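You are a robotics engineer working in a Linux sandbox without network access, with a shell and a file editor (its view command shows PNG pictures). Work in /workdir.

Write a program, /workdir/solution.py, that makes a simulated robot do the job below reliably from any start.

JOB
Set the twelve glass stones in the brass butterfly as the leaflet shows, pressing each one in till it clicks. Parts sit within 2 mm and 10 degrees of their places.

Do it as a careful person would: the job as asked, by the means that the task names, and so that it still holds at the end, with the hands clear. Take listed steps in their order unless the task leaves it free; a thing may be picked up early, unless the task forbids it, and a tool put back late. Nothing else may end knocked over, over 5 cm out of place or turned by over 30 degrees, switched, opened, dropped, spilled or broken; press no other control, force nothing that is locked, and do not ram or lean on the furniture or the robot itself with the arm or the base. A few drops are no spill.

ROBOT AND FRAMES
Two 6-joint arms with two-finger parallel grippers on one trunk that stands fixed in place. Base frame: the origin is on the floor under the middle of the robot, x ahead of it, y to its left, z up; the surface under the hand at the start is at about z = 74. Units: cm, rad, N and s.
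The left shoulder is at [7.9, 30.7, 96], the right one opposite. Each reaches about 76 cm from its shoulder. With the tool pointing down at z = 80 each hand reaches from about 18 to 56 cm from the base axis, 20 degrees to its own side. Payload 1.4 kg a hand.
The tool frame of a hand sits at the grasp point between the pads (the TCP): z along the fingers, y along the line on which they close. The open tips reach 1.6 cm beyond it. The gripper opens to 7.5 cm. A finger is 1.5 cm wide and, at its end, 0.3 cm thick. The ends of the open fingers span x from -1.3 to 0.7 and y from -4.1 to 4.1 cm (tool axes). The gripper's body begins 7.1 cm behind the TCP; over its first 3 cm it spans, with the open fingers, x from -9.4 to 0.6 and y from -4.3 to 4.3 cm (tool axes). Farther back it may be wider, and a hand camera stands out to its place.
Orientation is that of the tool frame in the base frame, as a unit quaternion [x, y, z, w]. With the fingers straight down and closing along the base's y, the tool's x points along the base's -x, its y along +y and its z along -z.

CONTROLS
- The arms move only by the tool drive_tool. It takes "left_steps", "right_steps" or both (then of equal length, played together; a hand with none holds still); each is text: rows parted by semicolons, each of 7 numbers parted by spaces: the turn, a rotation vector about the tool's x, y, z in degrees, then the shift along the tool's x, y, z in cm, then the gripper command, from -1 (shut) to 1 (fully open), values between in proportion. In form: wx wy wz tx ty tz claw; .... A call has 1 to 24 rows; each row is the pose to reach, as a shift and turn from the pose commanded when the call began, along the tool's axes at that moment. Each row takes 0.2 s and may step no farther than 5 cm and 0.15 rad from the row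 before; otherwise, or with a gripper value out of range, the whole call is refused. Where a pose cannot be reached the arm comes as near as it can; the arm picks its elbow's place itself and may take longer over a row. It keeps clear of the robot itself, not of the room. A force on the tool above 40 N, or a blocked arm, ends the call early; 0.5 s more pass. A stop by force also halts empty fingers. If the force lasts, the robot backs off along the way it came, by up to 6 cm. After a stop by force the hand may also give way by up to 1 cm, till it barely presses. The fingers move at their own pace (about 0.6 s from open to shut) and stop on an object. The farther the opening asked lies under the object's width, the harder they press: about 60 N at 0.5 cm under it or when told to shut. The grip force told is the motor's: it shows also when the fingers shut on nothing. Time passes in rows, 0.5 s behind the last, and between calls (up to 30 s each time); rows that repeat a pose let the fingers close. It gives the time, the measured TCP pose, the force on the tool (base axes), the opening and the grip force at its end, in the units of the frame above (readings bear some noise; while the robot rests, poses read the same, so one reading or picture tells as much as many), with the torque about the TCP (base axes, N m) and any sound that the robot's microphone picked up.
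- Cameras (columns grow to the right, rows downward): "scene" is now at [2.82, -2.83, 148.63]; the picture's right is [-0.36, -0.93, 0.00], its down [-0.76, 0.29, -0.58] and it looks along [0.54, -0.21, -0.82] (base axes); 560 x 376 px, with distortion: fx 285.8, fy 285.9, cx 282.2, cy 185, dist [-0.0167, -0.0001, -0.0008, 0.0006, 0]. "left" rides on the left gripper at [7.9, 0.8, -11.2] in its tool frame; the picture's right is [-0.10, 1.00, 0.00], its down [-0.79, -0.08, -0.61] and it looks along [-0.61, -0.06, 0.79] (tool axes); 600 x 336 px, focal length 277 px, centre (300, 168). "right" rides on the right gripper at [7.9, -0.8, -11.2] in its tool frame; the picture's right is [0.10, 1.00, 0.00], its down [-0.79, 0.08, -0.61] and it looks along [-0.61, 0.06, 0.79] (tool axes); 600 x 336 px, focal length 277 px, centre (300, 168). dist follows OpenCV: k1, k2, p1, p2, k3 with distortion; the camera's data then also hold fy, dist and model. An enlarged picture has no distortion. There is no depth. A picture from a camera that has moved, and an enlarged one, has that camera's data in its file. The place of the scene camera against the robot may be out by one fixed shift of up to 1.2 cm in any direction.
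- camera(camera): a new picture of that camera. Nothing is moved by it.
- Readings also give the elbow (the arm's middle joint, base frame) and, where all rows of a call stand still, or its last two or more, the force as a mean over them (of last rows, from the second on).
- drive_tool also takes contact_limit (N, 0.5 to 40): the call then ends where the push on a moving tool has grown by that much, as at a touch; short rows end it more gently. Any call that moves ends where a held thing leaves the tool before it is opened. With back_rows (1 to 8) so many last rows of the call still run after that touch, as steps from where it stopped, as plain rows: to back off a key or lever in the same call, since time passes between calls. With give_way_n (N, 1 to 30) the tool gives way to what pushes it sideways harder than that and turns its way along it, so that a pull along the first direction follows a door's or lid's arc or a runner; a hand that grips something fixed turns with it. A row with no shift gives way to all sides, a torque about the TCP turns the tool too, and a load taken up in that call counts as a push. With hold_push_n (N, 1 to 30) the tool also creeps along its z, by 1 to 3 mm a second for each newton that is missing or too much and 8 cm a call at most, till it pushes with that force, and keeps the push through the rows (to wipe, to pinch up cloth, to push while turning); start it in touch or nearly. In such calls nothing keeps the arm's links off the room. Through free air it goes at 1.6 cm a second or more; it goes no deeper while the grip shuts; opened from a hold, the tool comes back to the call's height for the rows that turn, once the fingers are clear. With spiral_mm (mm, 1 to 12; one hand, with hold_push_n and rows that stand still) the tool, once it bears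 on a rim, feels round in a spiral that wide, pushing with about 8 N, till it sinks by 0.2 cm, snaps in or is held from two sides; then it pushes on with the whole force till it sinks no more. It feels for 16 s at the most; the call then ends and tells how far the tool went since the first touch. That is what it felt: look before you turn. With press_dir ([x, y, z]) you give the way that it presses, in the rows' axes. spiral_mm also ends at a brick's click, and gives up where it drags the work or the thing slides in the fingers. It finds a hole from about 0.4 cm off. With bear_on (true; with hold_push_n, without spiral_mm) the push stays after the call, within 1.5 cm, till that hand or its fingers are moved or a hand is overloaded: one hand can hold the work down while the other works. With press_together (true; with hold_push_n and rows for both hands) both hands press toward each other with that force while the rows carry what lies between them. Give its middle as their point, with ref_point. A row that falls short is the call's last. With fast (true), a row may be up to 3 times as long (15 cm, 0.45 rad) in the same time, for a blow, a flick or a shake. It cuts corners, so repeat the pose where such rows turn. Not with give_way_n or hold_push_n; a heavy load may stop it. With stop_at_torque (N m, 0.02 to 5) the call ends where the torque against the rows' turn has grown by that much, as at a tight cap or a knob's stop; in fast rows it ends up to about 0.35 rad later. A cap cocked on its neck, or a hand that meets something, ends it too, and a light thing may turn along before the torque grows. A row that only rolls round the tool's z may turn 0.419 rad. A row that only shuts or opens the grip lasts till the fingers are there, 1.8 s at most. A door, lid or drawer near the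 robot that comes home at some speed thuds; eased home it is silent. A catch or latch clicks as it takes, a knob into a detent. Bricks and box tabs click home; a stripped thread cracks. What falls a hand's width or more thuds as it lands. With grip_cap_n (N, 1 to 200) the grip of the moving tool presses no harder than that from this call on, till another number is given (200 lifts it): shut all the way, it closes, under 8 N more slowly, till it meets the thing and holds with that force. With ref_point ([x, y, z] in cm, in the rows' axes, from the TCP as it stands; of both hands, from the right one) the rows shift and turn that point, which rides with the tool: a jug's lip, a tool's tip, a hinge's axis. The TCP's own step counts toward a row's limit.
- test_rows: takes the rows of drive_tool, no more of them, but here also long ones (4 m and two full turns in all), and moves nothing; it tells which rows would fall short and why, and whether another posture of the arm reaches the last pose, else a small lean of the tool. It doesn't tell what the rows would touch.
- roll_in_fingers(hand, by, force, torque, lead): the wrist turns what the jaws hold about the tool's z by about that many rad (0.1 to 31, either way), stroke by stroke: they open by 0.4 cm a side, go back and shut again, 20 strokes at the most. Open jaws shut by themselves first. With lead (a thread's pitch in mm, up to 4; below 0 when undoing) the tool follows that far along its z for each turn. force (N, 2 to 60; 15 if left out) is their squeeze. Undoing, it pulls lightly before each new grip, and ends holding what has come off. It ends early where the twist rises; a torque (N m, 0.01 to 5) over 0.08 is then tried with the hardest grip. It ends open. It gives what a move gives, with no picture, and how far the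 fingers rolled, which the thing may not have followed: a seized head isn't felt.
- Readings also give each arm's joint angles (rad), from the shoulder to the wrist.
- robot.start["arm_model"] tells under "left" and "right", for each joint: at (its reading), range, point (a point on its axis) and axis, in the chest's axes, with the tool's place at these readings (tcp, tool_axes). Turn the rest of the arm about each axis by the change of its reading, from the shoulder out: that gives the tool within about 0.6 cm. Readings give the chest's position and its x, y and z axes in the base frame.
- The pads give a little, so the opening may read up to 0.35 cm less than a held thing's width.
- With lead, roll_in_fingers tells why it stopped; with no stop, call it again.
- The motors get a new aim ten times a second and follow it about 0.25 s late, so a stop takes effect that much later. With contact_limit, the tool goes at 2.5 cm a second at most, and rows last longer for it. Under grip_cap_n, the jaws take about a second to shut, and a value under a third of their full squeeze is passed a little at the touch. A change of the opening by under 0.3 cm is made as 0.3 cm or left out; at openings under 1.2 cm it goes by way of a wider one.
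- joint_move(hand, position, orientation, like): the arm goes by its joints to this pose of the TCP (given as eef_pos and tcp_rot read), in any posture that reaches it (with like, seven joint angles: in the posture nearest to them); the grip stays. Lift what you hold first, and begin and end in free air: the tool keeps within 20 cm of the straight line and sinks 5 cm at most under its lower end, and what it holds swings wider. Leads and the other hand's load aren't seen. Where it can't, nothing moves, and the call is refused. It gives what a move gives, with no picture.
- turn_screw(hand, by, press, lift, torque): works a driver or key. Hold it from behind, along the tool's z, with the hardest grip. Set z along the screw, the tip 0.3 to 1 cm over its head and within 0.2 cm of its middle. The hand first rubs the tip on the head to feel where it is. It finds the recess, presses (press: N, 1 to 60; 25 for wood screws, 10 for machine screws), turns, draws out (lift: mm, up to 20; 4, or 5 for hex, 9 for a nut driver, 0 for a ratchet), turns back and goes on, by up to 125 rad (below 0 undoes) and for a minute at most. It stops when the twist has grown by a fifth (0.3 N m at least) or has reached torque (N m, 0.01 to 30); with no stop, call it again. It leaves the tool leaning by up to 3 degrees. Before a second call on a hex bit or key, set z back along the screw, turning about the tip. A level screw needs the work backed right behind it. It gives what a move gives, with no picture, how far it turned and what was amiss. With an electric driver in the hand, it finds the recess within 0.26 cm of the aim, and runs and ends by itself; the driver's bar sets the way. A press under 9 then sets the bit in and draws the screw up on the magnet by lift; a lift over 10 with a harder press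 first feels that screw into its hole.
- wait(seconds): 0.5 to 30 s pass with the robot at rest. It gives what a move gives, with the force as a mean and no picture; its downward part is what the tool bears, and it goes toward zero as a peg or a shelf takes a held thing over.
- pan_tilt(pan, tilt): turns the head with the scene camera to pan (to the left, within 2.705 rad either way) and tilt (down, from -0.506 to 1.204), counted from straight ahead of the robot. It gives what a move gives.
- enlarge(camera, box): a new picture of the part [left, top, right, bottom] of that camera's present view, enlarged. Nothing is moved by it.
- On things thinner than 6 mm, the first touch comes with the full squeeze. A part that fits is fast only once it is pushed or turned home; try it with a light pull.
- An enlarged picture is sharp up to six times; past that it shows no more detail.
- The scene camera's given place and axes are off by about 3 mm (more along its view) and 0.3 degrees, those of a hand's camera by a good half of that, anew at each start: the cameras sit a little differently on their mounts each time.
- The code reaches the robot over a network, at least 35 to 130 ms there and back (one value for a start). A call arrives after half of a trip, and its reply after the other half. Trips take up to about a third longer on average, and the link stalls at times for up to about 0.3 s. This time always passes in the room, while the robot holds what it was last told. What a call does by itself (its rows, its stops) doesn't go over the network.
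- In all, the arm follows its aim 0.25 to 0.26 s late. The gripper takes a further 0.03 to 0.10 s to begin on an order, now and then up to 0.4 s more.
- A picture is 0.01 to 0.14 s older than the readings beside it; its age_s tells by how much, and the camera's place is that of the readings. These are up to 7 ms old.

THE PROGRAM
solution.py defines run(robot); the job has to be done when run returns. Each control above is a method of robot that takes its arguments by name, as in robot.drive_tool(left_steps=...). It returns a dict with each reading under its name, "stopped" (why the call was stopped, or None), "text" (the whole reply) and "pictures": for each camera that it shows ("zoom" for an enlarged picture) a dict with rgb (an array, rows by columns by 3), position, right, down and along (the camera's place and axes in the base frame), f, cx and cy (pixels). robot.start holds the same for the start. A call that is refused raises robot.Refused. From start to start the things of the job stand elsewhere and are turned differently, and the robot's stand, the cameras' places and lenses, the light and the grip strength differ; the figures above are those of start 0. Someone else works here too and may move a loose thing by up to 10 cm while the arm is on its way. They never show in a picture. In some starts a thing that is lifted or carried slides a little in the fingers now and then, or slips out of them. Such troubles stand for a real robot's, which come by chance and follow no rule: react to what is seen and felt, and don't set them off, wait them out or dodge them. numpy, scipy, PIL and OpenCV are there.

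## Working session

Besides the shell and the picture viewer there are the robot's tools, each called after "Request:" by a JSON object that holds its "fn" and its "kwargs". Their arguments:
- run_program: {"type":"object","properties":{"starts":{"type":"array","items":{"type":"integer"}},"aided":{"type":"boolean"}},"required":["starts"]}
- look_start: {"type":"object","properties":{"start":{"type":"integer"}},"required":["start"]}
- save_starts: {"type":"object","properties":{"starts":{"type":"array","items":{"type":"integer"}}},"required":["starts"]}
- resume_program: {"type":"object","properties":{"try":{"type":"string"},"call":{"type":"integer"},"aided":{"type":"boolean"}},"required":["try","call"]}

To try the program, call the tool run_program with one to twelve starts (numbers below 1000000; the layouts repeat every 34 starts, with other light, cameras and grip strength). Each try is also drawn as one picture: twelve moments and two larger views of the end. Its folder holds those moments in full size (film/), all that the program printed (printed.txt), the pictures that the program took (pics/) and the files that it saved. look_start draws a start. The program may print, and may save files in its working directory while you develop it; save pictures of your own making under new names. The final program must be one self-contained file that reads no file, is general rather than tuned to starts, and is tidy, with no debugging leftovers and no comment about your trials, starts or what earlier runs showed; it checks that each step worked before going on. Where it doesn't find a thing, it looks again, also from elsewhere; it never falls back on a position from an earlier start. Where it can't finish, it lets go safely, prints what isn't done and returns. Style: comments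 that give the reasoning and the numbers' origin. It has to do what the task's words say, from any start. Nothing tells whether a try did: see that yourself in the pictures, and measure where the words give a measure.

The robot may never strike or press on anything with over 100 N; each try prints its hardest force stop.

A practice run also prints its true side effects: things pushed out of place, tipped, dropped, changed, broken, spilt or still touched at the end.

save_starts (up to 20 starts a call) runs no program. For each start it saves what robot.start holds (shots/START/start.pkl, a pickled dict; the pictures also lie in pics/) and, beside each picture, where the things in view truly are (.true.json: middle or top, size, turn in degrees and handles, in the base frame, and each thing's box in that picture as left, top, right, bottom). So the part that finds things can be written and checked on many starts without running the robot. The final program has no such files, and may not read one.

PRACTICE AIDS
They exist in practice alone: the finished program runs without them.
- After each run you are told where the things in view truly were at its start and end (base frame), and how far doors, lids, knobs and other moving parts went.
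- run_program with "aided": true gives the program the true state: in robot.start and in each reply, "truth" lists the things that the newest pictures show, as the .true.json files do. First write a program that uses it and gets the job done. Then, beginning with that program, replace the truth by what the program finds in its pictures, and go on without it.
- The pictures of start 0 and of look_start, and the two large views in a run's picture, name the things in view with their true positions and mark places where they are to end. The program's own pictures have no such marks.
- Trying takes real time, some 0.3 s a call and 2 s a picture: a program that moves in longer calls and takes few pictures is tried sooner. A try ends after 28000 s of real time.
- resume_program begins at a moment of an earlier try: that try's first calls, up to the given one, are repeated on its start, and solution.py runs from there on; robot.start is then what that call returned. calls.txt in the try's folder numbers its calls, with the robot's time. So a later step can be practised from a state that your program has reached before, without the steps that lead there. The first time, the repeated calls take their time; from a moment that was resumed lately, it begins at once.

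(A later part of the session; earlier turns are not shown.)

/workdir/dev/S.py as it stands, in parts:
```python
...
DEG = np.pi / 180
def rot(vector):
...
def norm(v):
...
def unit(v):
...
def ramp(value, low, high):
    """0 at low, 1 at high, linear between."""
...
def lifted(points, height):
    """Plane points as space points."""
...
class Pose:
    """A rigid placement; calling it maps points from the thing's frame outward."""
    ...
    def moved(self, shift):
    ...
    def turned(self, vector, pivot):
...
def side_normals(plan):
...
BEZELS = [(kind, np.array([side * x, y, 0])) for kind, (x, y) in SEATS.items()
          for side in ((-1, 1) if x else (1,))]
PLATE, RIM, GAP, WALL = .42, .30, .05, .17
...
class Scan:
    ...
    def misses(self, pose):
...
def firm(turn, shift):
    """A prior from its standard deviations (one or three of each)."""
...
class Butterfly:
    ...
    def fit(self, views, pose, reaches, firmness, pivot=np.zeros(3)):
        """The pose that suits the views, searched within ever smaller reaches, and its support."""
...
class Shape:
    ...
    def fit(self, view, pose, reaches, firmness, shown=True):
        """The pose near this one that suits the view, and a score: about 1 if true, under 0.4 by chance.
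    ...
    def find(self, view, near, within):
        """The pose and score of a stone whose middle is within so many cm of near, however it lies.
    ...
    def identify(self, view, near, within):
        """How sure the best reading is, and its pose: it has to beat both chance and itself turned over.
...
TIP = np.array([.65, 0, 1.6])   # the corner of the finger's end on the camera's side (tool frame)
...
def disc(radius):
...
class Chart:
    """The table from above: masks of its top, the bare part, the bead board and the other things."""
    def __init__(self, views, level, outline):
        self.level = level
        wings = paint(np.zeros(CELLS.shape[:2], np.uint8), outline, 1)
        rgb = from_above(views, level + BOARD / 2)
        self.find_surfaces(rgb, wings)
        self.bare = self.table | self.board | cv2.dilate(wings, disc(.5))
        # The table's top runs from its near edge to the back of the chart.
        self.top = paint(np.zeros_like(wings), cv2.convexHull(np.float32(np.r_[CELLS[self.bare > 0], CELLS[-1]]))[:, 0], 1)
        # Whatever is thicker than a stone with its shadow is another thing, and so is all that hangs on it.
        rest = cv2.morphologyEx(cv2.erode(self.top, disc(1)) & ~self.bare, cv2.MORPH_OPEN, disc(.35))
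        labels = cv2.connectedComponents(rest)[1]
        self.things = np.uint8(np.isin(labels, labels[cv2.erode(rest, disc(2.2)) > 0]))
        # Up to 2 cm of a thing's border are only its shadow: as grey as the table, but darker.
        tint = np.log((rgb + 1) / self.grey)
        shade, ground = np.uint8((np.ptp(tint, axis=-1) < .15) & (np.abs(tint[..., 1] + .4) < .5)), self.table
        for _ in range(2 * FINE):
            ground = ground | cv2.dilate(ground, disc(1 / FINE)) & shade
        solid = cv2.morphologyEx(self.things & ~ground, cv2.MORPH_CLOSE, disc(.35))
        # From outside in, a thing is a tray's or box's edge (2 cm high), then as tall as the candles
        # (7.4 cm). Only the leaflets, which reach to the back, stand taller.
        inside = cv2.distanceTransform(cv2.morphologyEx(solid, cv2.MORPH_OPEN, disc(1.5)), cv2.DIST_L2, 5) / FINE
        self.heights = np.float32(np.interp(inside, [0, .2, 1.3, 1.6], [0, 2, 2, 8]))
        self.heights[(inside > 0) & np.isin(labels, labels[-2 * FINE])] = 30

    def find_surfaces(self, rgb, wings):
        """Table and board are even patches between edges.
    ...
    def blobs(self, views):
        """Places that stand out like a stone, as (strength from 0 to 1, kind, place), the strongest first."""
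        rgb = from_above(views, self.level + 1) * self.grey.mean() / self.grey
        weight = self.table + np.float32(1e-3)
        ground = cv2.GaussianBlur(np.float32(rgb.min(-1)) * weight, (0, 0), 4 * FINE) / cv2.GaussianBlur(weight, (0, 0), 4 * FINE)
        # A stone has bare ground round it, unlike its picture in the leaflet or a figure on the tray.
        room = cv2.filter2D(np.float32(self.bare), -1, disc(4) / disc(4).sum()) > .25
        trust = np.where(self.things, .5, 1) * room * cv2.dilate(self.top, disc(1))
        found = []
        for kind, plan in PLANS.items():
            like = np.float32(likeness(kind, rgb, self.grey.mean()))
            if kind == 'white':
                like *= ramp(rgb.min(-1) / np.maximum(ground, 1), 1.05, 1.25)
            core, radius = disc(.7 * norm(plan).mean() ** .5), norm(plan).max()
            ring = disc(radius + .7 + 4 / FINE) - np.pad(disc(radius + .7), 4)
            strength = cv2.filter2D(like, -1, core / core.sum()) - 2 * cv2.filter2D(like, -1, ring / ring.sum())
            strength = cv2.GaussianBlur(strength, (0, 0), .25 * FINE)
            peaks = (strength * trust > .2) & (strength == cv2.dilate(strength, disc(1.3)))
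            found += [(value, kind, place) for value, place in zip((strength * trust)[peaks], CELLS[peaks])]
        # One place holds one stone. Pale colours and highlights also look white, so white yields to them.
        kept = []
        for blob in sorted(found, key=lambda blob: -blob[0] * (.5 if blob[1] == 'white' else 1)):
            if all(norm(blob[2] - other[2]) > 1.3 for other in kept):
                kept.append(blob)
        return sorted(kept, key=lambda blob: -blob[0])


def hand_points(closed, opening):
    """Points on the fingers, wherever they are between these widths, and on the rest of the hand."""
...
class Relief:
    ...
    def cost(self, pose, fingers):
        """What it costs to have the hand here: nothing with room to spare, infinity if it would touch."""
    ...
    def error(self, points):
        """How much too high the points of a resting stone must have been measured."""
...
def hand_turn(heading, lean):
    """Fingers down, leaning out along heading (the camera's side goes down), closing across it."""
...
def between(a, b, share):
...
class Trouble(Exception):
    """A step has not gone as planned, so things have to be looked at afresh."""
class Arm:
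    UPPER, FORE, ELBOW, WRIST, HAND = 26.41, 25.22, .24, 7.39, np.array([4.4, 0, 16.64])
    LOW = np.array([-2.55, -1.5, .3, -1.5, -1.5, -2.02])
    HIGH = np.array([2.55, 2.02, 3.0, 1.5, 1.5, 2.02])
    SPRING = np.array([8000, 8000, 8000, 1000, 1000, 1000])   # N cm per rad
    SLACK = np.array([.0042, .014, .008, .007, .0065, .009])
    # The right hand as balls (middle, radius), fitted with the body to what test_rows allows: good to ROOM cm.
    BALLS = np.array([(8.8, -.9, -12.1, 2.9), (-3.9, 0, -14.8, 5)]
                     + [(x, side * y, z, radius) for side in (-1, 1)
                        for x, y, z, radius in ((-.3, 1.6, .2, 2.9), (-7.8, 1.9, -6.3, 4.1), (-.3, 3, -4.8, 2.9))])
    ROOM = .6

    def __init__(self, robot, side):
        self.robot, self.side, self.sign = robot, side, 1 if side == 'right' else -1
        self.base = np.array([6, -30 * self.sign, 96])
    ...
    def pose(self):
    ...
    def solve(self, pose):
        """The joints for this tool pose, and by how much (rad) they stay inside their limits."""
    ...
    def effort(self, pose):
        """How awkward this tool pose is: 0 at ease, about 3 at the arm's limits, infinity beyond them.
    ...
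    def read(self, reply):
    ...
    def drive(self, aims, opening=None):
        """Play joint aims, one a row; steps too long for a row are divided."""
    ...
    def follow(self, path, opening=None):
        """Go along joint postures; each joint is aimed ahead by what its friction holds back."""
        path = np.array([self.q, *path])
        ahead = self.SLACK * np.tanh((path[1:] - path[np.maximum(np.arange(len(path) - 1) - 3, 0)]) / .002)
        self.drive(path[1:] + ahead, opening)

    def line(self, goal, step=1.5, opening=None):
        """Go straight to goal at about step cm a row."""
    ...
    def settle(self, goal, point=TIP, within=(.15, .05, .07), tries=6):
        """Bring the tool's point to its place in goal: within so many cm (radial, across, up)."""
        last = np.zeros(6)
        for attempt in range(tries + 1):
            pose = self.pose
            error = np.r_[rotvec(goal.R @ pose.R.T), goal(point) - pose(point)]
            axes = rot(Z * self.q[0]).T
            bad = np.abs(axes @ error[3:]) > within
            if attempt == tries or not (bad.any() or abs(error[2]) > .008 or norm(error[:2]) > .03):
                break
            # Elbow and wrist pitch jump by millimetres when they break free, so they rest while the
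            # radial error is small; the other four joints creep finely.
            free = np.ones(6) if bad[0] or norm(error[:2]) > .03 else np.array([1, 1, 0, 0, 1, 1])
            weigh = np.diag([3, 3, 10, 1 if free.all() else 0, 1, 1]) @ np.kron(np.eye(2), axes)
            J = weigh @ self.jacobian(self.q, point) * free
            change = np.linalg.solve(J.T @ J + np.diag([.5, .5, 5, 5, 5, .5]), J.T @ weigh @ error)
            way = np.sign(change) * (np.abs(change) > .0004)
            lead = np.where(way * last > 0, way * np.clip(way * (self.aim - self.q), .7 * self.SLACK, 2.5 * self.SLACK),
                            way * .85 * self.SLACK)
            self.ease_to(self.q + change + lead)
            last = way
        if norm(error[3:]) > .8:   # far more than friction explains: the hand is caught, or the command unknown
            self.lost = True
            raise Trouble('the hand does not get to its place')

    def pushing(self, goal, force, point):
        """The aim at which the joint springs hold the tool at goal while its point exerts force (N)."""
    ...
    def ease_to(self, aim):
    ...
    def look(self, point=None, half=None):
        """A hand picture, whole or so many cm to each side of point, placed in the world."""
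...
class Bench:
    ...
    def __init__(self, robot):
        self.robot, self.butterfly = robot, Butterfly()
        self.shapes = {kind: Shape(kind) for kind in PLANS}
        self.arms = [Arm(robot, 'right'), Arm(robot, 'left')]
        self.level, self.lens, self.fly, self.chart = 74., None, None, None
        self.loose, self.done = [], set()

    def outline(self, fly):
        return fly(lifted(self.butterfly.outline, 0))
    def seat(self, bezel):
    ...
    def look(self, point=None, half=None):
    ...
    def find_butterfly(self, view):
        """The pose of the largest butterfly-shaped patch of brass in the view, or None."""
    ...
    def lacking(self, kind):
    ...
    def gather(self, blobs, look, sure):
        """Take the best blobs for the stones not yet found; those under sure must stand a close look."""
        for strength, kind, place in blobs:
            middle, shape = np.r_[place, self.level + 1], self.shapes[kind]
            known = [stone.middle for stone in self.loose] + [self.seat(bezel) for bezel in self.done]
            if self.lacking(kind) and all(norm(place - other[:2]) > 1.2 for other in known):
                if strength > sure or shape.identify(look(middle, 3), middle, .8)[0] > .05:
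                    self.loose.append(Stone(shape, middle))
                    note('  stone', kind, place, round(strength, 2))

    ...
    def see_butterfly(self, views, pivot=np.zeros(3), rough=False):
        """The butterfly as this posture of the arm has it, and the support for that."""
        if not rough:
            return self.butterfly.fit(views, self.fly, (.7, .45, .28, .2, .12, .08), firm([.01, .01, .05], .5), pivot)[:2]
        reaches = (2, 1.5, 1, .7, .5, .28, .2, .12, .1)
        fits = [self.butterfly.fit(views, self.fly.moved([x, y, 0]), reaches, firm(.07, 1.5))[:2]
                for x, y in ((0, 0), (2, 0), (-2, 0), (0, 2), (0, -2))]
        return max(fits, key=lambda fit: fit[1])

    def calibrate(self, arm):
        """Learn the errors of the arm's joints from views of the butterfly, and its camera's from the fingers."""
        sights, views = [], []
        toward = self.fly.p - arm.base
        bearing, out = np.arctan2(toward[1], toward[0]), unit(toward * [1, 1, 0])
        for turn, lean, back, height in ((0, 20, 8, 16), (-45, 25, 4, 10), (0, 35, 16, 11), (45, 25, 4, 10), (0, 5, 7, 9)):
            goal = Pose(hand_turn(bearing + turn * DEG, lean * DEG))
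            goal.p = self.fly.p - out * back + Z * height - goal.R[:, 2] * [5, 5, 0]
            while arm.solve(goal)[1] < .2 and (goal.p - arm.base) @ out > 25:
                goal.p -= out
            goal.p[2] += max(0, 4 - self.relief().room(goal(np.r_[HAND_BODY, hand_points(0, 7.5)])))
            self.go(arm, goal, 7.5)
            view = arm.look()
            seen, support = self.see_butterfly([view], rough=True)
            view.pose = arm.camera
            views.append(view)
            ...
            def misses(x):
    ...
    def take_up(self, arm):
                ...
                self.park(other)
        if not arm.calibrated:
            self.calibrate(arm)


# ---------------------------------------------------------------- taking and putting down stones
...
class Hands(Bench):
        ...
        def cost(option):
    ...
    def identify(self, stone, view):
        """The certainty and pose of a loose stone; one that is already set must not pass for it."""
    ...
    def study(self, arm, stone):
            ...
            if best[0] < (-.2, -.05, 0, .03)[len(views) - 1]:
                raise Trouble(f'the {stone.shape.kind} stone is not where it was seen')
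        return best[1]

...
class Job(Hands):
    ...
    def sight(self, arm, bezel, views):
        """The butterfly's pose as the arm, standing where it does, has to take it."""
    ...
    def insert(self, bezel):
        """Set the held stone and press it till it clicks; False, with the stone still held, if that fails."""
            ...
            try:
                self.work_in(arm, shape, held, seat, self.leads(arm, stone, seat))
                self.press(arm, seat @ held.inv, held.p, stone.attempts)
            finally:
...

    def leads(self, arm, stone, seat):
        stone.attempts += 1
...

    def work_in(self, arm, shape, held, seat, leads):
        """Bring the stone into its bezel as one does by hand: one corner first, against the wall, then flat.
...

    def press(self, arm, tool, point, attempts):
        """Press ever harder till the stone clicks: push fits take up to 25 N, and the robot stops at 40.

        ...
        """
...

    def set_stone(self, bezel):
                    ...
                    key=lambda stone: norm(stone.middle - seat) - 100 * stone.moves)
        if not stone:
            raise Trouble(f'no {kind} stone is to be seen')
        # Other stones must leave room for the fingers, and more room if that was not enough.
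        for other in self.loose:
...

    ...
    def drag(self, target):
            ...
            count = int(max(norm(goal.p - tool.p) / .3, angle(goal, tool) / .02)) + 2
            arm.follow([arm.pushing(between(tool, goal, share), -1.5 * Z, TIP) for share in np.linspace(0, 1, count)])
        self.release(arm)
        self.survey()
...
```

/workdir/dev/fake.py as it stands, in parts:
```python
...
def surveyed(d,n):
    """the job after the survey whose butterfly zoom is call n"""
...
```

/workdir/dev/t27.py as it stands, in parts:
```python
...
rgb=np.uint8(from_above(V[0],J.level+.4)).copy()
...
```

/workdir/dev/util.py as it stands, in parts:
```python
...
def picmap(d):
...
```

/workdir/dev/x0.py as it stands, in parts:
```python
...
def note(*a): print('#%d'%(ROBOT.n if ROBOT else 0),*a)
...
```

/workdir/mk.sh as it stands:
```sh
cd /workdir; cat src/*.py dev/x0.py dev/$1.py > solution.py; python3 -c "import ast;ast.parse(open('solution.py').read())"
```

```bash
cd /workdir && cp -r src /tmp/src_019 && python3 - <<'E'
def sub(f,a,b):
    s=open('src/'+f).read(); assert s.count(a)==1,(f,a,s.count(a)); open('src/'+f,'w').write(s.replace(a,b))
# white on brass
sub('36_chart.py',"""        self.find_surfaces(rgb, wings)
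""","""        self.find_surfaces(rgb, wings)
        self.brass = cv2.erode(wings, disc(.7))
""")
sub('36_chart.py',"""                like *= ramp(rgb.min(-1) / np.maximum(ground, 1), 1.05, 1.25)
""","""                # On the table only its brightness tells it from the ground; on brass its lack of colour does.
                like *= np.maximum(ramp(rgb.min(-1) / np.maximum(ground, 1), 1.05, 1.25), self.brass)
""")
# settle / follow
sub('40_arm.py',"""    # The right hand as balls""","""    SIDEWAYS = np.array([1, 0, 0, 0, 1, 1], bool)
    # The right hand as balls""")
sub('40_arm.py',"""        self.drive(path[1:] + ahead, opening)
""","""        lead = self.aim - self.q
        for row, change in zip(ahead, np.diff(path, axis=0)):
            lead = np.clip(lead + change, -self.SLACK, self.SLACK)
            row[self.SIDEWAYS] = lead[self.SIDEWAYS]
        self.drive(path[1:] + ahead, opening)
""")
sub('40_arm.py',"""        last = np.zeros(6)
        for attempt in range(tries + 1):
""","""        last, nearest = np.zeros(6), np.inf
        for attempt in itertools.count():
""")
sub('40_arm.py',"""            if attempt == tries or not (bad.any() or abs(error[2]) > .008 or norm(error[:2]) > .03):
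                break
""","""            nearest = min(nearest, norm(error[3:]))
            good = not (bad.any() or abs(error[2]) > .008 or norm(error[:2]) > .03)
            if good or attempt >= tries + 2 * (norm(error[3:]) > .4):   # two more tries make up for a jump
                break
""")
sub('40_arm.py',"""            self.ease_to(self.q + change + lead)
            last = way
        if norm(error[3:]) > .8: ""","""            creep = np.clip(self.aim - self.q + change, -2.5 * self.SLACK, 2.5 * self.SLACK)
            self.ease_to(self.q + change + np.where(self.SIDEWAYS, creep, lead))
            last = way
        note('   settled', attempt, axes @ error[3:], 'yaw %.1f' % (error[2] / DEG))
        if nearest > .8: """)
# gather, mirages
sub('50_bench.py',"""        self.loose, self.done = [], set()
""","""        self.loose, self.done = [], set()
        self.misses = []   # places where the hand camera did not find the stone that was seen there
""")
sub('50_bench.py',"""            if self.lacking(kind) and all(norm(place - other[:2]) > 1.2 for other in known):
                if strength > sure or shape.identify(look(middle, 3), middle, .8)[0] > .05:
""","""            mirage = sum(norm(place - other[:2]) < 1.5 for other in self.misses) > 1
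            if self.lacking(kind) and not mirage and all(norm(place - other[:2]) > 1.2 for other in known):
                # In these coarser pictures stones score 0.56 or more, and other spots hardly ever over 0.5.
                if strength > sure or shape.find(look(middle, 3), middle, .8)[1] > .54:
""")
sub('60_job.py',"""                raise Trouble(f'the {stone.shape.kind} stone is not where it was seen')
        return best[1]""","""                self.misses.append(stone.middle)
                raise Trouble(f'the {stone.shape.kind} stone is not where it was seen')
        return best[1]""")
sub('60_job.py',"""        if not stone:
            raise""","""        if not stone:
            self.misses.clear()
            raise""")
# see_butterfly
sub('50_bench.py',"""        if not rough:
            return self.butterfly.fit(views, self.fly, (.7, .45, .28, .2, .12, .08), firm([.01, .01, .05], .5), pivot)[:2]
        reaches = (2, 1.5, 1, .7, .5, .28, .2, .12, .1)
        fits = [self.butterfly.fit(views, self.fly.moved([x, y, 0]), reaches, firm(.07, 1.5))[:2]
                for x, y in ((0, 0), (2, 0), (-2, 0), (0, 2), (0, -2))]
        return max(fits, key=lambda fit: fit[1])
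""","""        reaches, doubt, spread = (.7, .45, .28, .2, .12, .08), firm([.01, .01, .05], .5), 1
        if rough:
            reaches, doubt, spread = (2, 1.5, 1, .7, .5, .28, .2, .12, .1), firm(.07, 1.5), 2
        fits = [self.butterfly.fit(views, self.fly.moved(spread * shift), reaches, doubt, pivot)[:2]
                for shift in (0 * X, X, -X, Y, -Y)]
        return max(fits, key=lambda fit: fit[1])
""")
sub('50_bench.py',"""            goal = Pose(hand_turn(bearing + turn * DEG, lean * DEG))
            goal.p = self.fly.p - out * back + Z * height - goal.R[:, 2] * [5, 5, 0]
            while arm.solve(goal)[1] < .2 and (goal.p - arm.base) @ out > 25:
                goal.p -= out
""","""            # With the elbow nearly straight the readings err by up to 1.6 cm more than in the working range,
            # so a far butterfly is looked at from farther back, leaning more.
            for less in range(40):
                goal = Pose(hand_turn(bearing + turn * DEG, min(lean + less, 45) * DEG))
                goal.p = self.fly.p - out * (back + less) + Z * height - goal.R[:, 2] * [5, 5, 0]
                q, margin = arm.solve(goal)
                if margin > .2 and q[2] > 1.1 or (goal.p - arm.base) @ out < 25:
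                    break
""")
sub('50_bench.py',"""        if not arm.calibrated:
            self.calibrate(arm)""","""        if not arm.calibrated:
            if arm.parked:   # the other arm's errors may have crept into the butterfly's place
                self.fly = self.find_butterfly(self.look()) or self.fly
            self.calibrate(arm)""")
# insertion
sub('60_job.py',"""                self.work_in(arm, shape, held, seat, self.leads(arm, stone, seat))
""","""                self.work_in(bezel, seat)
""")
s=open('src/60_job.py').read()
a=s.index("    def leads(self"); b=s.index("    def press(self")
s=s[:a]+'''    def work_in(self, bezel, seat):
        """Bring the stone into its bezel as one does by hand: one corner first, against the wall, then flat.

        The bezel leaves 0.05 cm of play and the arm errs by up to 0.15. Tilted by 0.2 rad and held back by
        0.25 cm, the corner surely lands inside; the forces are low enough not to drag the butterfly far.
        """
        arm, stone, held = self.load
        shape, relief = stone.shape, self.relief(stone)
        normals = side_normals(shape.plan)
        outward = unit(normals + np.roll(normals, 1, 0))
        slope, drift = .15 if shape.kind == 'black' else .2, 0 * Z   # the long stone rises enough with less

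        def at(tilt, back, up):
            tilted = seat.turned(np.cross(Z, way) * slope * tilt, seat(corner))
            return tilted.moved(Z * up - way * doubt * back + drift * tilt) @ held.inv

        # Drawing the stone towards the shoulder works best; other ways are for want of room, or after failures.
        for turn in np.roll([180, 160, 270, 0, 90], -stone.attempts) * DEG:
            k = np.argmax(lifted(outward, 0) @ seat.R.T @ rot(Z * (arm.q[0] + turn)) @ X)
            way, corner = seat.R @ np.r_[outward[k], 0], np.r_[shape.plan[k], 0]
            # The flatter the camera's view, the greater the doubt along it.
            doubt = .25 + .2 * ramp(abs(way @ (seat @ held.inv @ arm.camera).R[:, 2]), .75, .95)
            if arm.effort(at(1, 1, .4)) + relief.cost(at(1, 1, .6), hand_points(arm.width, arm.width)) < 6:
                break
        else:
            slope = 0
        note('   lead %.0f slope %.2f doubt %.2f' % ((np.arctan2(way[1], way[0]) - arm.q[0]) / DEG % 360, slope, doubt))
        # Tilting moves the wrist by 4 cm, over which the arm's error can change by 1 cm: hence another sight.
        arm.line(at(1, 1, 1.1), .4)
        drift = self.sight(arm, bezel, [arm.look(), arm.look(seat.p, 4)])(BEZELS[bezel][1]) - seat.p
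        note('   drift', drift)
        arm.line(at(1, 1, RIM + .15), .3)
        arm.settle(at(1, 1, RIM + .15), held(corner), (.12, .06, .12), 4)
        # 1.5 N against each of the corner's walls overcome the stone's and the wrist's friction.
        push = way * (2 if stone.attempts else 1.5) / (outward[k] @ normals[k])
        path = [(at(1, 1, up), 0 * Z) for up in (RIM + .1, RIM, RIM - .1)]
        path += [(at(1, 1, .15), -force * Z) for force in (.7, 1.4)]
        path += [(at(1, 1 - share, .15), share * push - 1.5 * Z) for share in (.3, .6, 1)]
        path += [(at(1, 0, .15), rot(Z * turn * DEG) @ push - 1.5 * Z) for turn in (30, 60, 30, -30, -60, -30, 0)]
        path += [(at(1 - share, 0, .15 * (1 - share)), (1 - share / 3) * push - 1.5 * (1 + share) * Z)
                 for share in (.2, .4, .6, .8, 1, 1)]
        path += [(at(0, 0, 0), -3 * Z)] * 2
        arm.follow([arm.pushing(pose, force, held.p) for pose, force in path])
        stone.attempts += 1
        note('   worked', arm.pose(held.p) - seat.p)
        if (arm.pose(held.p) - seat.p)[2] > 1.05:   # on the rim it would stand 0.3 cm high, on a stone 1.4
            raise Trouble(f'something lies in the bezel of the {shape.kind} stone')

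'''+s[b:]
open('src/60_job.py','w').write(s)
sub('60_job.py',"""            arm.follow([arm.pushing(between(tool, goal, share), -1.5 * Z, TIP) for share in np.linspace(0, 1, count)])
""","""            force = -1.5 * Z
            arm.follow([arm.pushing(between(tool, goal, share), force, TIP) for share in np.linspace(0, 1, count)])
            # The soft joints trail by 0.7 cm a newton, and the brass takes some 5 N to slide.
            for _ in range(5):
                lag = (goal.p - arm.pose.p) * [1, 1, 0]
                note('  lag', lag, force)
                if norm(lag) > .8:
                    force = force + unit(lag) * min(1.5, norm(lag))
                    arm.ease_to(arm.pushing(goal, force, TIP))
""")
E
cat src/*.py > dev/S.py; cat dev/t27.py | head -30; python3 - <<'E'
import sys; sys.path.insert(0,'/workdir/dev')
import os; os.chdir('/workdir')
from fake import *
import re
ns=[int(m[1]) for m in re.finditer(r'#(\d+) butterfly',open('runs/019_start6/printed.txt').read())]; print(ns)
for n in ns[:3]:
    J=surveyed('runs/019_start6',n); pm=picmap('runs/019_start6')
    whole=J.look(); fly=J.find_butterfly(whole); views=[whole]+[J.look() for _ in range(9)]
    c=Chart(views,fly.p[2]-PLATE,J.outline(fly)); print([(round(float(s),2),k,p.round(1).tolist()) for s,k,p in c.blobs(views) if k=='white'])
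E
```

```text
from fake import *
import sys
d,n=sys.argv[1],int(sys.argv[2])
J=surveyed(d,n); J.done=set()
old=S.Chart.__init__
V=[]
def init(s,views,*a): V.append(views); old(s,views,*a)
S.Chart.__init__=init
J.gather=lambda *a,**k:None
J.survey(); c=J.chart
rgb=np.uint8(from_above(V[0],J.level+.4)).copy()
k=2; big=cv2.resize(rgb,None,fx=k,fy=k,interpolation=cv2.INTER_CUBIC)
for m,col in ((c.things,(255,0,0)),(c.heights>1,(0,255,0)),(c.heights>5,(0,0,255))):
    cs,_=cv2.findContours(cv2.resize(np.uint8(m),None,fx=k,fy=k,interpolation=cv2.INTER_NEAREST),cv2.RETR_LIST,cv2.CHAIN_APPROX_NONE); cv2.drawContours(big,cs,-1,col,1)
save('v/a.png',big[::-1,::-1])
[7, 102, 356, 419, 487, 551, 628, 692, 809, 858, 1252, 1295, 1322]
butterfly 0.82 994 [ 63.7   -19.401  73.858] 90.43757727653329
[(0.94, 'white', [60.7, -14.3]), (0.54, 'white', [56.2, -21.7]), (0.25, 'white', [80.5, -58.0]), (0.22, 'white', [60.8, 32.3])]
butterfly 0.81 1014 [ 57.727 -27.888  73.858] 77.195075823698
[(0.93, 'white', [56.2, -22.5]), (0.67, 'white', [41.7, -42.8]), (0.24, 'white', [80.5, -58.0]), (0.23, 'white', [60.8, 32.3])]
butterfly 0.77 988 [ 57.805 -28.046  73.853] 77.08629161569876
[(0.94, 'white', [56.5, -22.3]), (0.67, 'white', [41.8, -42.8]), (0.23, 'white', [80.5, -58.0]), (0.22, 'white', [60.8, 32.3])]
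```

```bash
cd /workdir && sh mk.sh x5 && wc -l src/*.py dev/x0.py dev/x5.py solution.py && cat dev/x0.py dev/x5.py
```

```text
   116 src/10_shapes.py
   199 src/20_views.py
   194 src/30_stones.py
    26 src/35_fingers.py
   166 src/36_chart.py
   263 src/40_arm.py
   221 src/50_bench.py
   589 src/60_job.py
    30 dev/x0.py
     8 dev/x5.py
  1812 solution.py
  3624 total

import pickle
np.set_printoptions(precision=2,suppress=True,linewidth=160)
class Log:
    def __init__(s,robot): s.r=robot; s.start=robot.start; s.Refused=robot.Refused; s.log=[]; s.n=0; s.truth=robot.start.get('truth')
    def __getattr__(s,name):
        f=getattr(s.r,name)
        def g(**k):
            if s.n>1700: raise RuntimeError('dev guard')
            r=f(**k); s.n+=1
            if r.get('pictures'): s.truth=r.get('truth')
            s.log.append((name,k,{a:b for a,b in r.items() if a!='pictures'},list(r.get('pictures',{}))))
            e=extra(r)
            e=[x for x in e if not x.startswith(('stops so far','heard: snap'))]
            if e and name=='drive_tool': print('   >>',s.n,e)
            return r
        return g
    def save(s): pickle.dump(s.log,open('log.pkl','wb'))
def extra(r): return [l for l in r['text'].split('\n') if l and not l.startswith(('left_','right_','chest','head','time_s','right joints','left joints'))]
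def near(T,name,p):
    c=[t for t in T if name in t['name']]
    return min(c,key=lambda t:np.linalg.norm(np.array(t['centre'])[:2]-np.array(p)[:2])) if c else None
def kind_of(t): return [k for k in PLANS if k in t['name']][0]
ROBOT=None
def note(*a): print('#%d'%(ROBOT.n if ROBOT else 0),*a)
def rel(a,b):
    d=a.inv@b; return '%s rot %s'%((b(MIDDLE)-a(MIDDLE)).round(2),(rotvec(b.R@a.R.T)/DEG).round(0))
def truth(B,kind,p):
    t=near(ROBOT.truth or [],kind+' stone',p) if ROBOT else None
    return 'TRUE %s %d'%(np.array(t['centre']),t['tilt']) if t else ''
def run(robot):
    global ROBOT
    import time,traceback
    ROBOT=robot=Log(robot); t0=time.time(); job=Job(robot)
    try: job.run()
    except Exception: traceback.print_exc(file=__import__('sys').stdout)
    finally: robot.save()
    print('-'*2100+'\nEND done',len(job.done),'calls',robot.n,'real %d'%(time.time()-t0),'cpu %d'%time.process_time())
```

```bash
cd /workdir && cat src/40_arm.py
```

```text
# ---------------------------------------------------------------- an arm

def hand_turn(heading, lean):
    """Fingers down, leaning out along heading (the camera's side goes down), closing across it."""
    return rot(Z * heading) @ rot(-Y * lean) @ np.diag([-1., 1, -1])


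def between(a, b, share):
    return Pose(a.R @ rot(share * rotvec(a.R.T @ b.R)), a.p + share * (b.p - a.p))


def eased(count):
    """Shares of a move, row by row, that slow down towards its end."""
    return np.sin(np.arange(1, count + 1) / count * np.pi / 2)


class Trouble(Exception):
    """A step has not gone as planned, so things have to be looked at afresh."""


class Arm:
    UPPER, FORE, ELBOW, WRIST, HAND = 26.41, 25.22, .24, 7.39, np.array([4.4, 0, 16.64])
    LOW = np.array([-2.55, -1.5, .3, -1.5, -1.5, -2.02])
    HIGH = np.array([2.55, 2.02, 3.0, 1.5, 1.5, 2.02])
    SPRING = np.array([8000, 8000, 8000, 1000, 1000, 1000])   # N cm per rad
    SLACK = np.array([.0042, .014, .008, .007, .0065, .009])
    SIDEWAYS = np.array([1, 0, 0, 0, 1, 1], bool)
    # The right hand as balls (middle, radius), fitted with the body to what test_rows allows: good to ROOM cm.
    BALLS = np.array([(8.8, -.9, -12.1, 2.9), (-3.9, 0, -14.8, 5)]
                     + [(x, side * y, z, radius) for side in (-1, 1)
                        for x, y, z, radius in ((-.3, 1.6, .2, 2.9), (-7.8, 1.9, -6.3, 4.1), (-.3, 3, -4.8, 2.9))])
    ROOM = .6

    def __init__(self, robot, side):
        self.robot, self.side, self.sign = robot, side, 1 if side == 'right' else -1
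        self.base = np.array([6, -30 * self.sign, 96])
        self.offsets, self.shift, self.mount = np.zeros(6), np.zeros(3), Pose()
        self.calibrated = self.parked = self.clicked = self.lost = False
        self.read(robot.start)
        self.aim, self.opening = self.q.copy(), 7.5
        self.lens = View(robot.start['pictures'][side])
        self.camera = self.nominal(self.q).inv @ self.lens.pose

    # -- kinematics

    def nominal(self, q):
        out = np.array([np.cos(q[0]), np.sin(q[0]), 0])
        across = np.array([-out[1], out[0], 0])
        upper, fore, wrist = (np.sin(t) * out + np.cos(t) * Z for t in (q[1], q[1] + q[2] - self.ELBOW, q[1:4].sum()))
        z = np.cos(q[4]) * wrist + np.sin(q[4]) * across
        x = np.cross(across, wrist)
        x = np.cos(q[5]) * x + np.sin(q[5]) * np.cross(z, x)
        R = np.stack([x, np.cross(z, x), z], 1)
        return Pose(R, self.base + 2 * out + self.UPPER * upper + self.FORE * fore + self.WRIST * wrist + R @ self.HAND)

    def tool(self, q):
        return self.nominal(q + self.offsets).moved(self.shift)

    @property
    def pose(self):
        return self.tool(self.q)

    def solve(self, pose):
        """The joints for this tool pose, and by how much (rad) they stay inside their limits."""
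        x, _, z = pose.R.T
        centre = pose.p - self.shift - pose.R @ self.HAND - self.base
        azimuth = np.arctan2(centre[1], centre[0])
        out = np.array([np.cos(azimuth), np.sin(azimuth), 0])
        across = np.array([-out[1], out[0], 0])
        wrist = unit(z - (z @ across) * across)
        reach = centre - self.WRIST * wrist - 2 * out
        cosine = (reach @ reach - self.UPPER ** 2 - self.FORE ** 2) / (2 * self.UPPER * self.FORE)
        bend = np.arccos(np.clip(cosine, -1, 1))
        shoulder = np.arctan2(reach @ out, reach[2]) - np.arctan2(self.FORE * np.sin(bend), self.UPPER + self.FORE * np.cos(bend))
        pitch = np.arctan2(wrist @ out, wrist[2]) % (2 * np.pi) - shoulder - bend - self.ELBOW
        level = np.cross(across, wrist)
        q = np.array([azimuth, shoulder, bend + self.ELBOW, pitch, np.arcsin(np.clip(z @ across, -1, 1)),
                      np.arctan2(x @ np.cross(z, level), x @ level)]) - self.offsets
        margin = min(np.min(q - self.LOW), np.min(self.HIGH - q)) - max(0, cosine - 1)
        return np.clip(q, self.LOW, self.HIGH), margin

    def effort(self, pose):
        """How awkward this tool pose is: 0 at ease, about 3 at the arm's limits, infinity beyond them.

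        An elbow bent by less than 0.6 rad neither follows its aim nor gives way along the arm.
        """
        q, margin = self.solve(pose)
        if margin < .06 or q[2] < .6:
            return np.inf
        room, lean = self.body_room(q), -np.arcsin(pose.R[2, 0])
        return (2.5 * ramp(q[2], 1.1, .6) ** 2 + ramp(margin, .3, .06) + .15 * q[5] ** 2 + 1.5 * (lean - 15 * DEG) ** 2
                + (np.inf if room < self.ROOM else 3 * ramp(room, 2.5, self.ROOM) ** 2))

    def body_room(self, q):
        """How far the hand stays from the robot: the beam across its front, the panel under it, three columns."""
        x, y, z = self.nominal(q)(self.BALLS[:, :3] * [1, self.sign, 1]).T
        boxes = np.array([[x - 14.9, np.abs(y) - 42.3, np.abs(z - 82.3) - 2.7], [x - 12.1, np.abs(y) - 42.3, z - 85]])
        boxes = np.linalg.norm(np.maximum(boxes, 0), axis=1) + np.minimum(boxes.max(1), 0)
        columns = [np.hypot(x - 2.5, y - middle) - 7.5 for middle in (-30, 0, 30)]
        return (np.r_[boxes, columns] - self.BALLS[:, 3]).min()

    def off_body(self, pose):
        """The pose, moved forward as far as the robot's body asks."""
        for _ in range(12):
            lack = self.ROOM - self.body_room(self.solve(pose)[0])
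            if lack <= 0:
                break
            pose = pose.moved(X * (lack + .2))
        return pose

    def jacobian(self, q, point):
        """Turn and shift (rows) of a point of the tool for a unit turn of each joint (columns)."""
        pose = self.tool(q)
        near = [self.tool(q + 1e-4 * e) for e in np.eye(6)]
        return np.array([np.r_[rotvec(p.R @ pose.R.T), p(point) - pose(point)] for p in near]).T / 1e-4

    # -- moving

    def read(self, reply):
        j = reply[self.side + '_joint angles']
        q = np.array([self.sign * j[0], j[1], j[3], j[4], self.sign * (np.pi / 2 - j[5]), self.sign * j[6]])
        # The tool's position is read more finely than the joints, so it trims them.
        miss = np.array(reply[self.side + '_eef_pos']) - self.nominal(q).p
        self.q = q + np.linalg.lstsq(self.jacobian(q, np.zeros(3))[3:], miss, rcond=.1)[0]
        self.width, self.reply = reply[self.side + '_grip_width'], reply
        self.clicked |= any(sound in str(reply.get('heard')) for sound in ('snap', 'click'))

    def rows(self, aims):
        start = self.nominal(self.aim).inv
        steps = [start @ self.nominal(aim) for aim in aims]
        return {self.side + '_steps': ';'.join(
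            ' '.join(f'{v:.4f}' for v in (*rotvec(step.R) / DEG, *step.p, self.opening / 3.75 - 1)) for step in steps)}

    def allows(self, path):
        """Whether the robot, which knows its own body best, would go along these postures."""
        picked = np.linspace(0, len(path) - 1, min(len(path), 24)).round().astype(int)
        return 'fall short' not in self.robot.test_rows(**self.rows([path[i] for i in picked]))['text']

    def drive(self, aims, opening=None):
        """Play joint aims, one a row; steps too long for a row are divided."""
        self.opening = self.opening if opening is None else float(np.clip(opening, 0, 7.5))
        if self.lost:
            self.regain()
        rows, last = [], self.aim
        for aim in aims:
            a, b = self.nominal(last), self.nominal(aim)
            count = int(max(norm(b.p - a.p) / 4, angle(a, b) / .12, np.abs(aim - last).max() / .15)) + 1
            rows += [last + (aim - last) * (i + 1) / count for i in range(count)]
            last = aim
        for first in range(0, len(rows), 24):
            self.read(self.robot.drive_tool(**self.rows(rows[first:first + 24])))
            self.aim = rows[first:first + 24][-1]
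            if self.reply['stopped'] or 'hand out of reach' in self.reply['text']:
                self.aim, self.lost = self.q.copy(), True
                raise Trouble(self.reply['stopped'] or 'the hand fell short of its way')

    def regain(self):
        """Rows count from the robot's last command, which a stop changes; a move to where the tool stands fixes it."""
        here, self.aim = self.nominal(self.q), self.q.copy()
        try:
            self.read(self.robot.joint_move(hand=self.side, position=here.p.tolist(),
                                            orientation=Rotation.from_matrix(here.R).as_quat().tolist(),
                                            like=self.reply[self.side + '_joint angles']))
            self.lost = False
        except self.robot.Refused:
            pass   # too near the robot's body: it is tried again before the next move

    def follow(self, path, opening=None):
        """Go along joint postures; each joint is aimed ahead by what its friction holds back."""
        path = np.array([self.q, *path])
        ahead = self.SLACK * np.tanh((path[1:] - path[np.maximum(np.arange(len(path) - 1) - 3, 0)]) / .002)
        lead = self.aim - self.q
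        for row, change in zip(ahead, np.diff(path, axis=0)):
            lead = np.clip(lead + change, -self.SLACK, self.SLACK)
            row[self.SIDEWAYS] = lead[self.SIDEWAYS]
        self.drive(path[1:] + ahead, opening)

    def line(self, goal, step=1.5, opening=None):
        """Go straight to goal at about step cm a row."""
        start = self.pose
        count = int(1.57 * max(norm(goal.p - start.p) / step, angle(start, goal) / .07)) + 2
        self.follow([self.solve(self.off_body(between(start, goal, share)))[0] for share in eased(count)], opening)

    def route(self, goal, height):
        """Postures from above the present place to above goal, with the TCP at this height or more."""
        start, end = (self.solve(self.off_body(pose.moved(Z * max(0, height - pose.p[2]))))[0]
                      for pose in (self.pose, goal))
        path = []
        for share in eased(int(np.abs(end - start).max() / .07) + 2):
            q = start + share * (end - start)
            for _ in range(3):
                q[1] -= max(0, height - self.tool(q).p[2]) / 50
            path.append(q if self.body_room(q) > self.ROOM else self.solve(self.off_body(self.tool(q)))[0])
        return path

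    def travel(self, goal, height, opening=None):
        path = self.route(goal, height)
        if self.pose.p[2] < height - .5:
            self.line(self.pose.moved(Z * (height - self.pose.p[2])), 2)
        self.follow(path, opening)
        if goal.p[2] < height:
            self.line(goal, 1.5)

    def settle(self, goal, point=TIP, within=(.15, .05, .07), tries=6):
        """Bring the tool's point to its place in goal: within so many cm (radial, across, up)."""
        last, nearest = np.zeros(6), np.inf
        for attempt in itertools.count():
            pose = self.pose
            error = np.r_[rotvec(goal.R @ pose.R.T), goal(point) - pose(point)]
            axes = rot(Z * self.q[0]).T
            bad = np.abs(axes @ error[3:]) > within
            nearest = min(nearest, norm(error[3:]))
            good = not (bad.any() or abs(error[2]) > .008 or norm(error[:2]) > .03)
            if good or attempt >= tries + 2 * (norm(error[3:]) > .4):   # two more tries make up for a jump
                break
            # Elbow and wrist pitch jump by millimetres when they break free, so they rest while the
            # radial error is small; the other four joints creep finely.
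            free = np.ones(6) if bad[0] or norm(error[:2]) > .03 else np.array([1, 1, 0, 0, 1, 1])
            weigh = np.diag([3, 3, 10, 1 if free.all() else 0, 1, 1]) @ np.kron(np.eye(2), axes)
            J = weigh @ self.jacobian(self.q, point) * free
            change = np.linalg.solve(J.T @ J + np.diag([.5, .5, 5, 5, 5, .5]), J.T @ weigh @ error)
            way = np.sign(change) * (np.abs(change) > .0004)
            lead = np.where(way * last > 0, way * np.clip(way * (self.aim - self.q), .7 * self.SLACK, 2.5 * self.SLACK),
                            way * .85 * self.SLACK)
            creep = np.clip(self.aim - self.q + change, -2.5 * self.SLACK, 2.5 * self.SLACK)
            self.ease_to(self.q + change + np.where(self.SIDEWAYS, creep, lead))
            last = way
        note('   settled', attempt, axes @ error[3:], 'yaw %.1f' % (error[2] / DEG))
        if nearest > .8:   # far more than friction explains: the hand is caught, or the command unknown
            self.lost = True
            raise Trouble('the hand does not get to its place')

    def pushing(self, goal, force, point):
        """The aim at which the joint springs hold the tool at goal while its point exerts force (N)."""
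        q = self.solve(goal)[0]
        return q + self.jacobian(q, point)[3:].T @ force / self.SPRING

    def ease_to(self, aim):
        self.drive([self.aim + (aim - self.aim) * share for share in eased(4)])

    def grip(self, opening):
        self.drive([self.aim] * 2, opening)

    # -- looking

    def look(self, point=None, half=None):
        """A hand picture, whole or so many cm to each side of point, placed in the world."""
        box = zoom_box(self.lens, self.pose @ self.mount @ self.camera, point, half)
        view = View(self.robot.enlarge(camera=self.side, box=box)['pictures']['zoom'])
        view.pose = self.pose @ self.mount @ self.nominal(self.q).inv @ view.pose
        return view


def zoom_box(lens, pose, point, half):
    """The part of a camera's picture, in its own proportions, that shows half cm round point."""
    if point is None:
        return [0, 0, *map(int, lens.size)]
    lens.pose = pose
    reach = lens.size / 2 * np.clip(half * lens.scale(point) / (lens.size[1] / 2), 1 / 6, 1)
    middle = np.clip(lens.project(point), reach, lens.size - reach)
    return [int(round(v)) for v in (*(middle - reach), *(middle + reach))]
```

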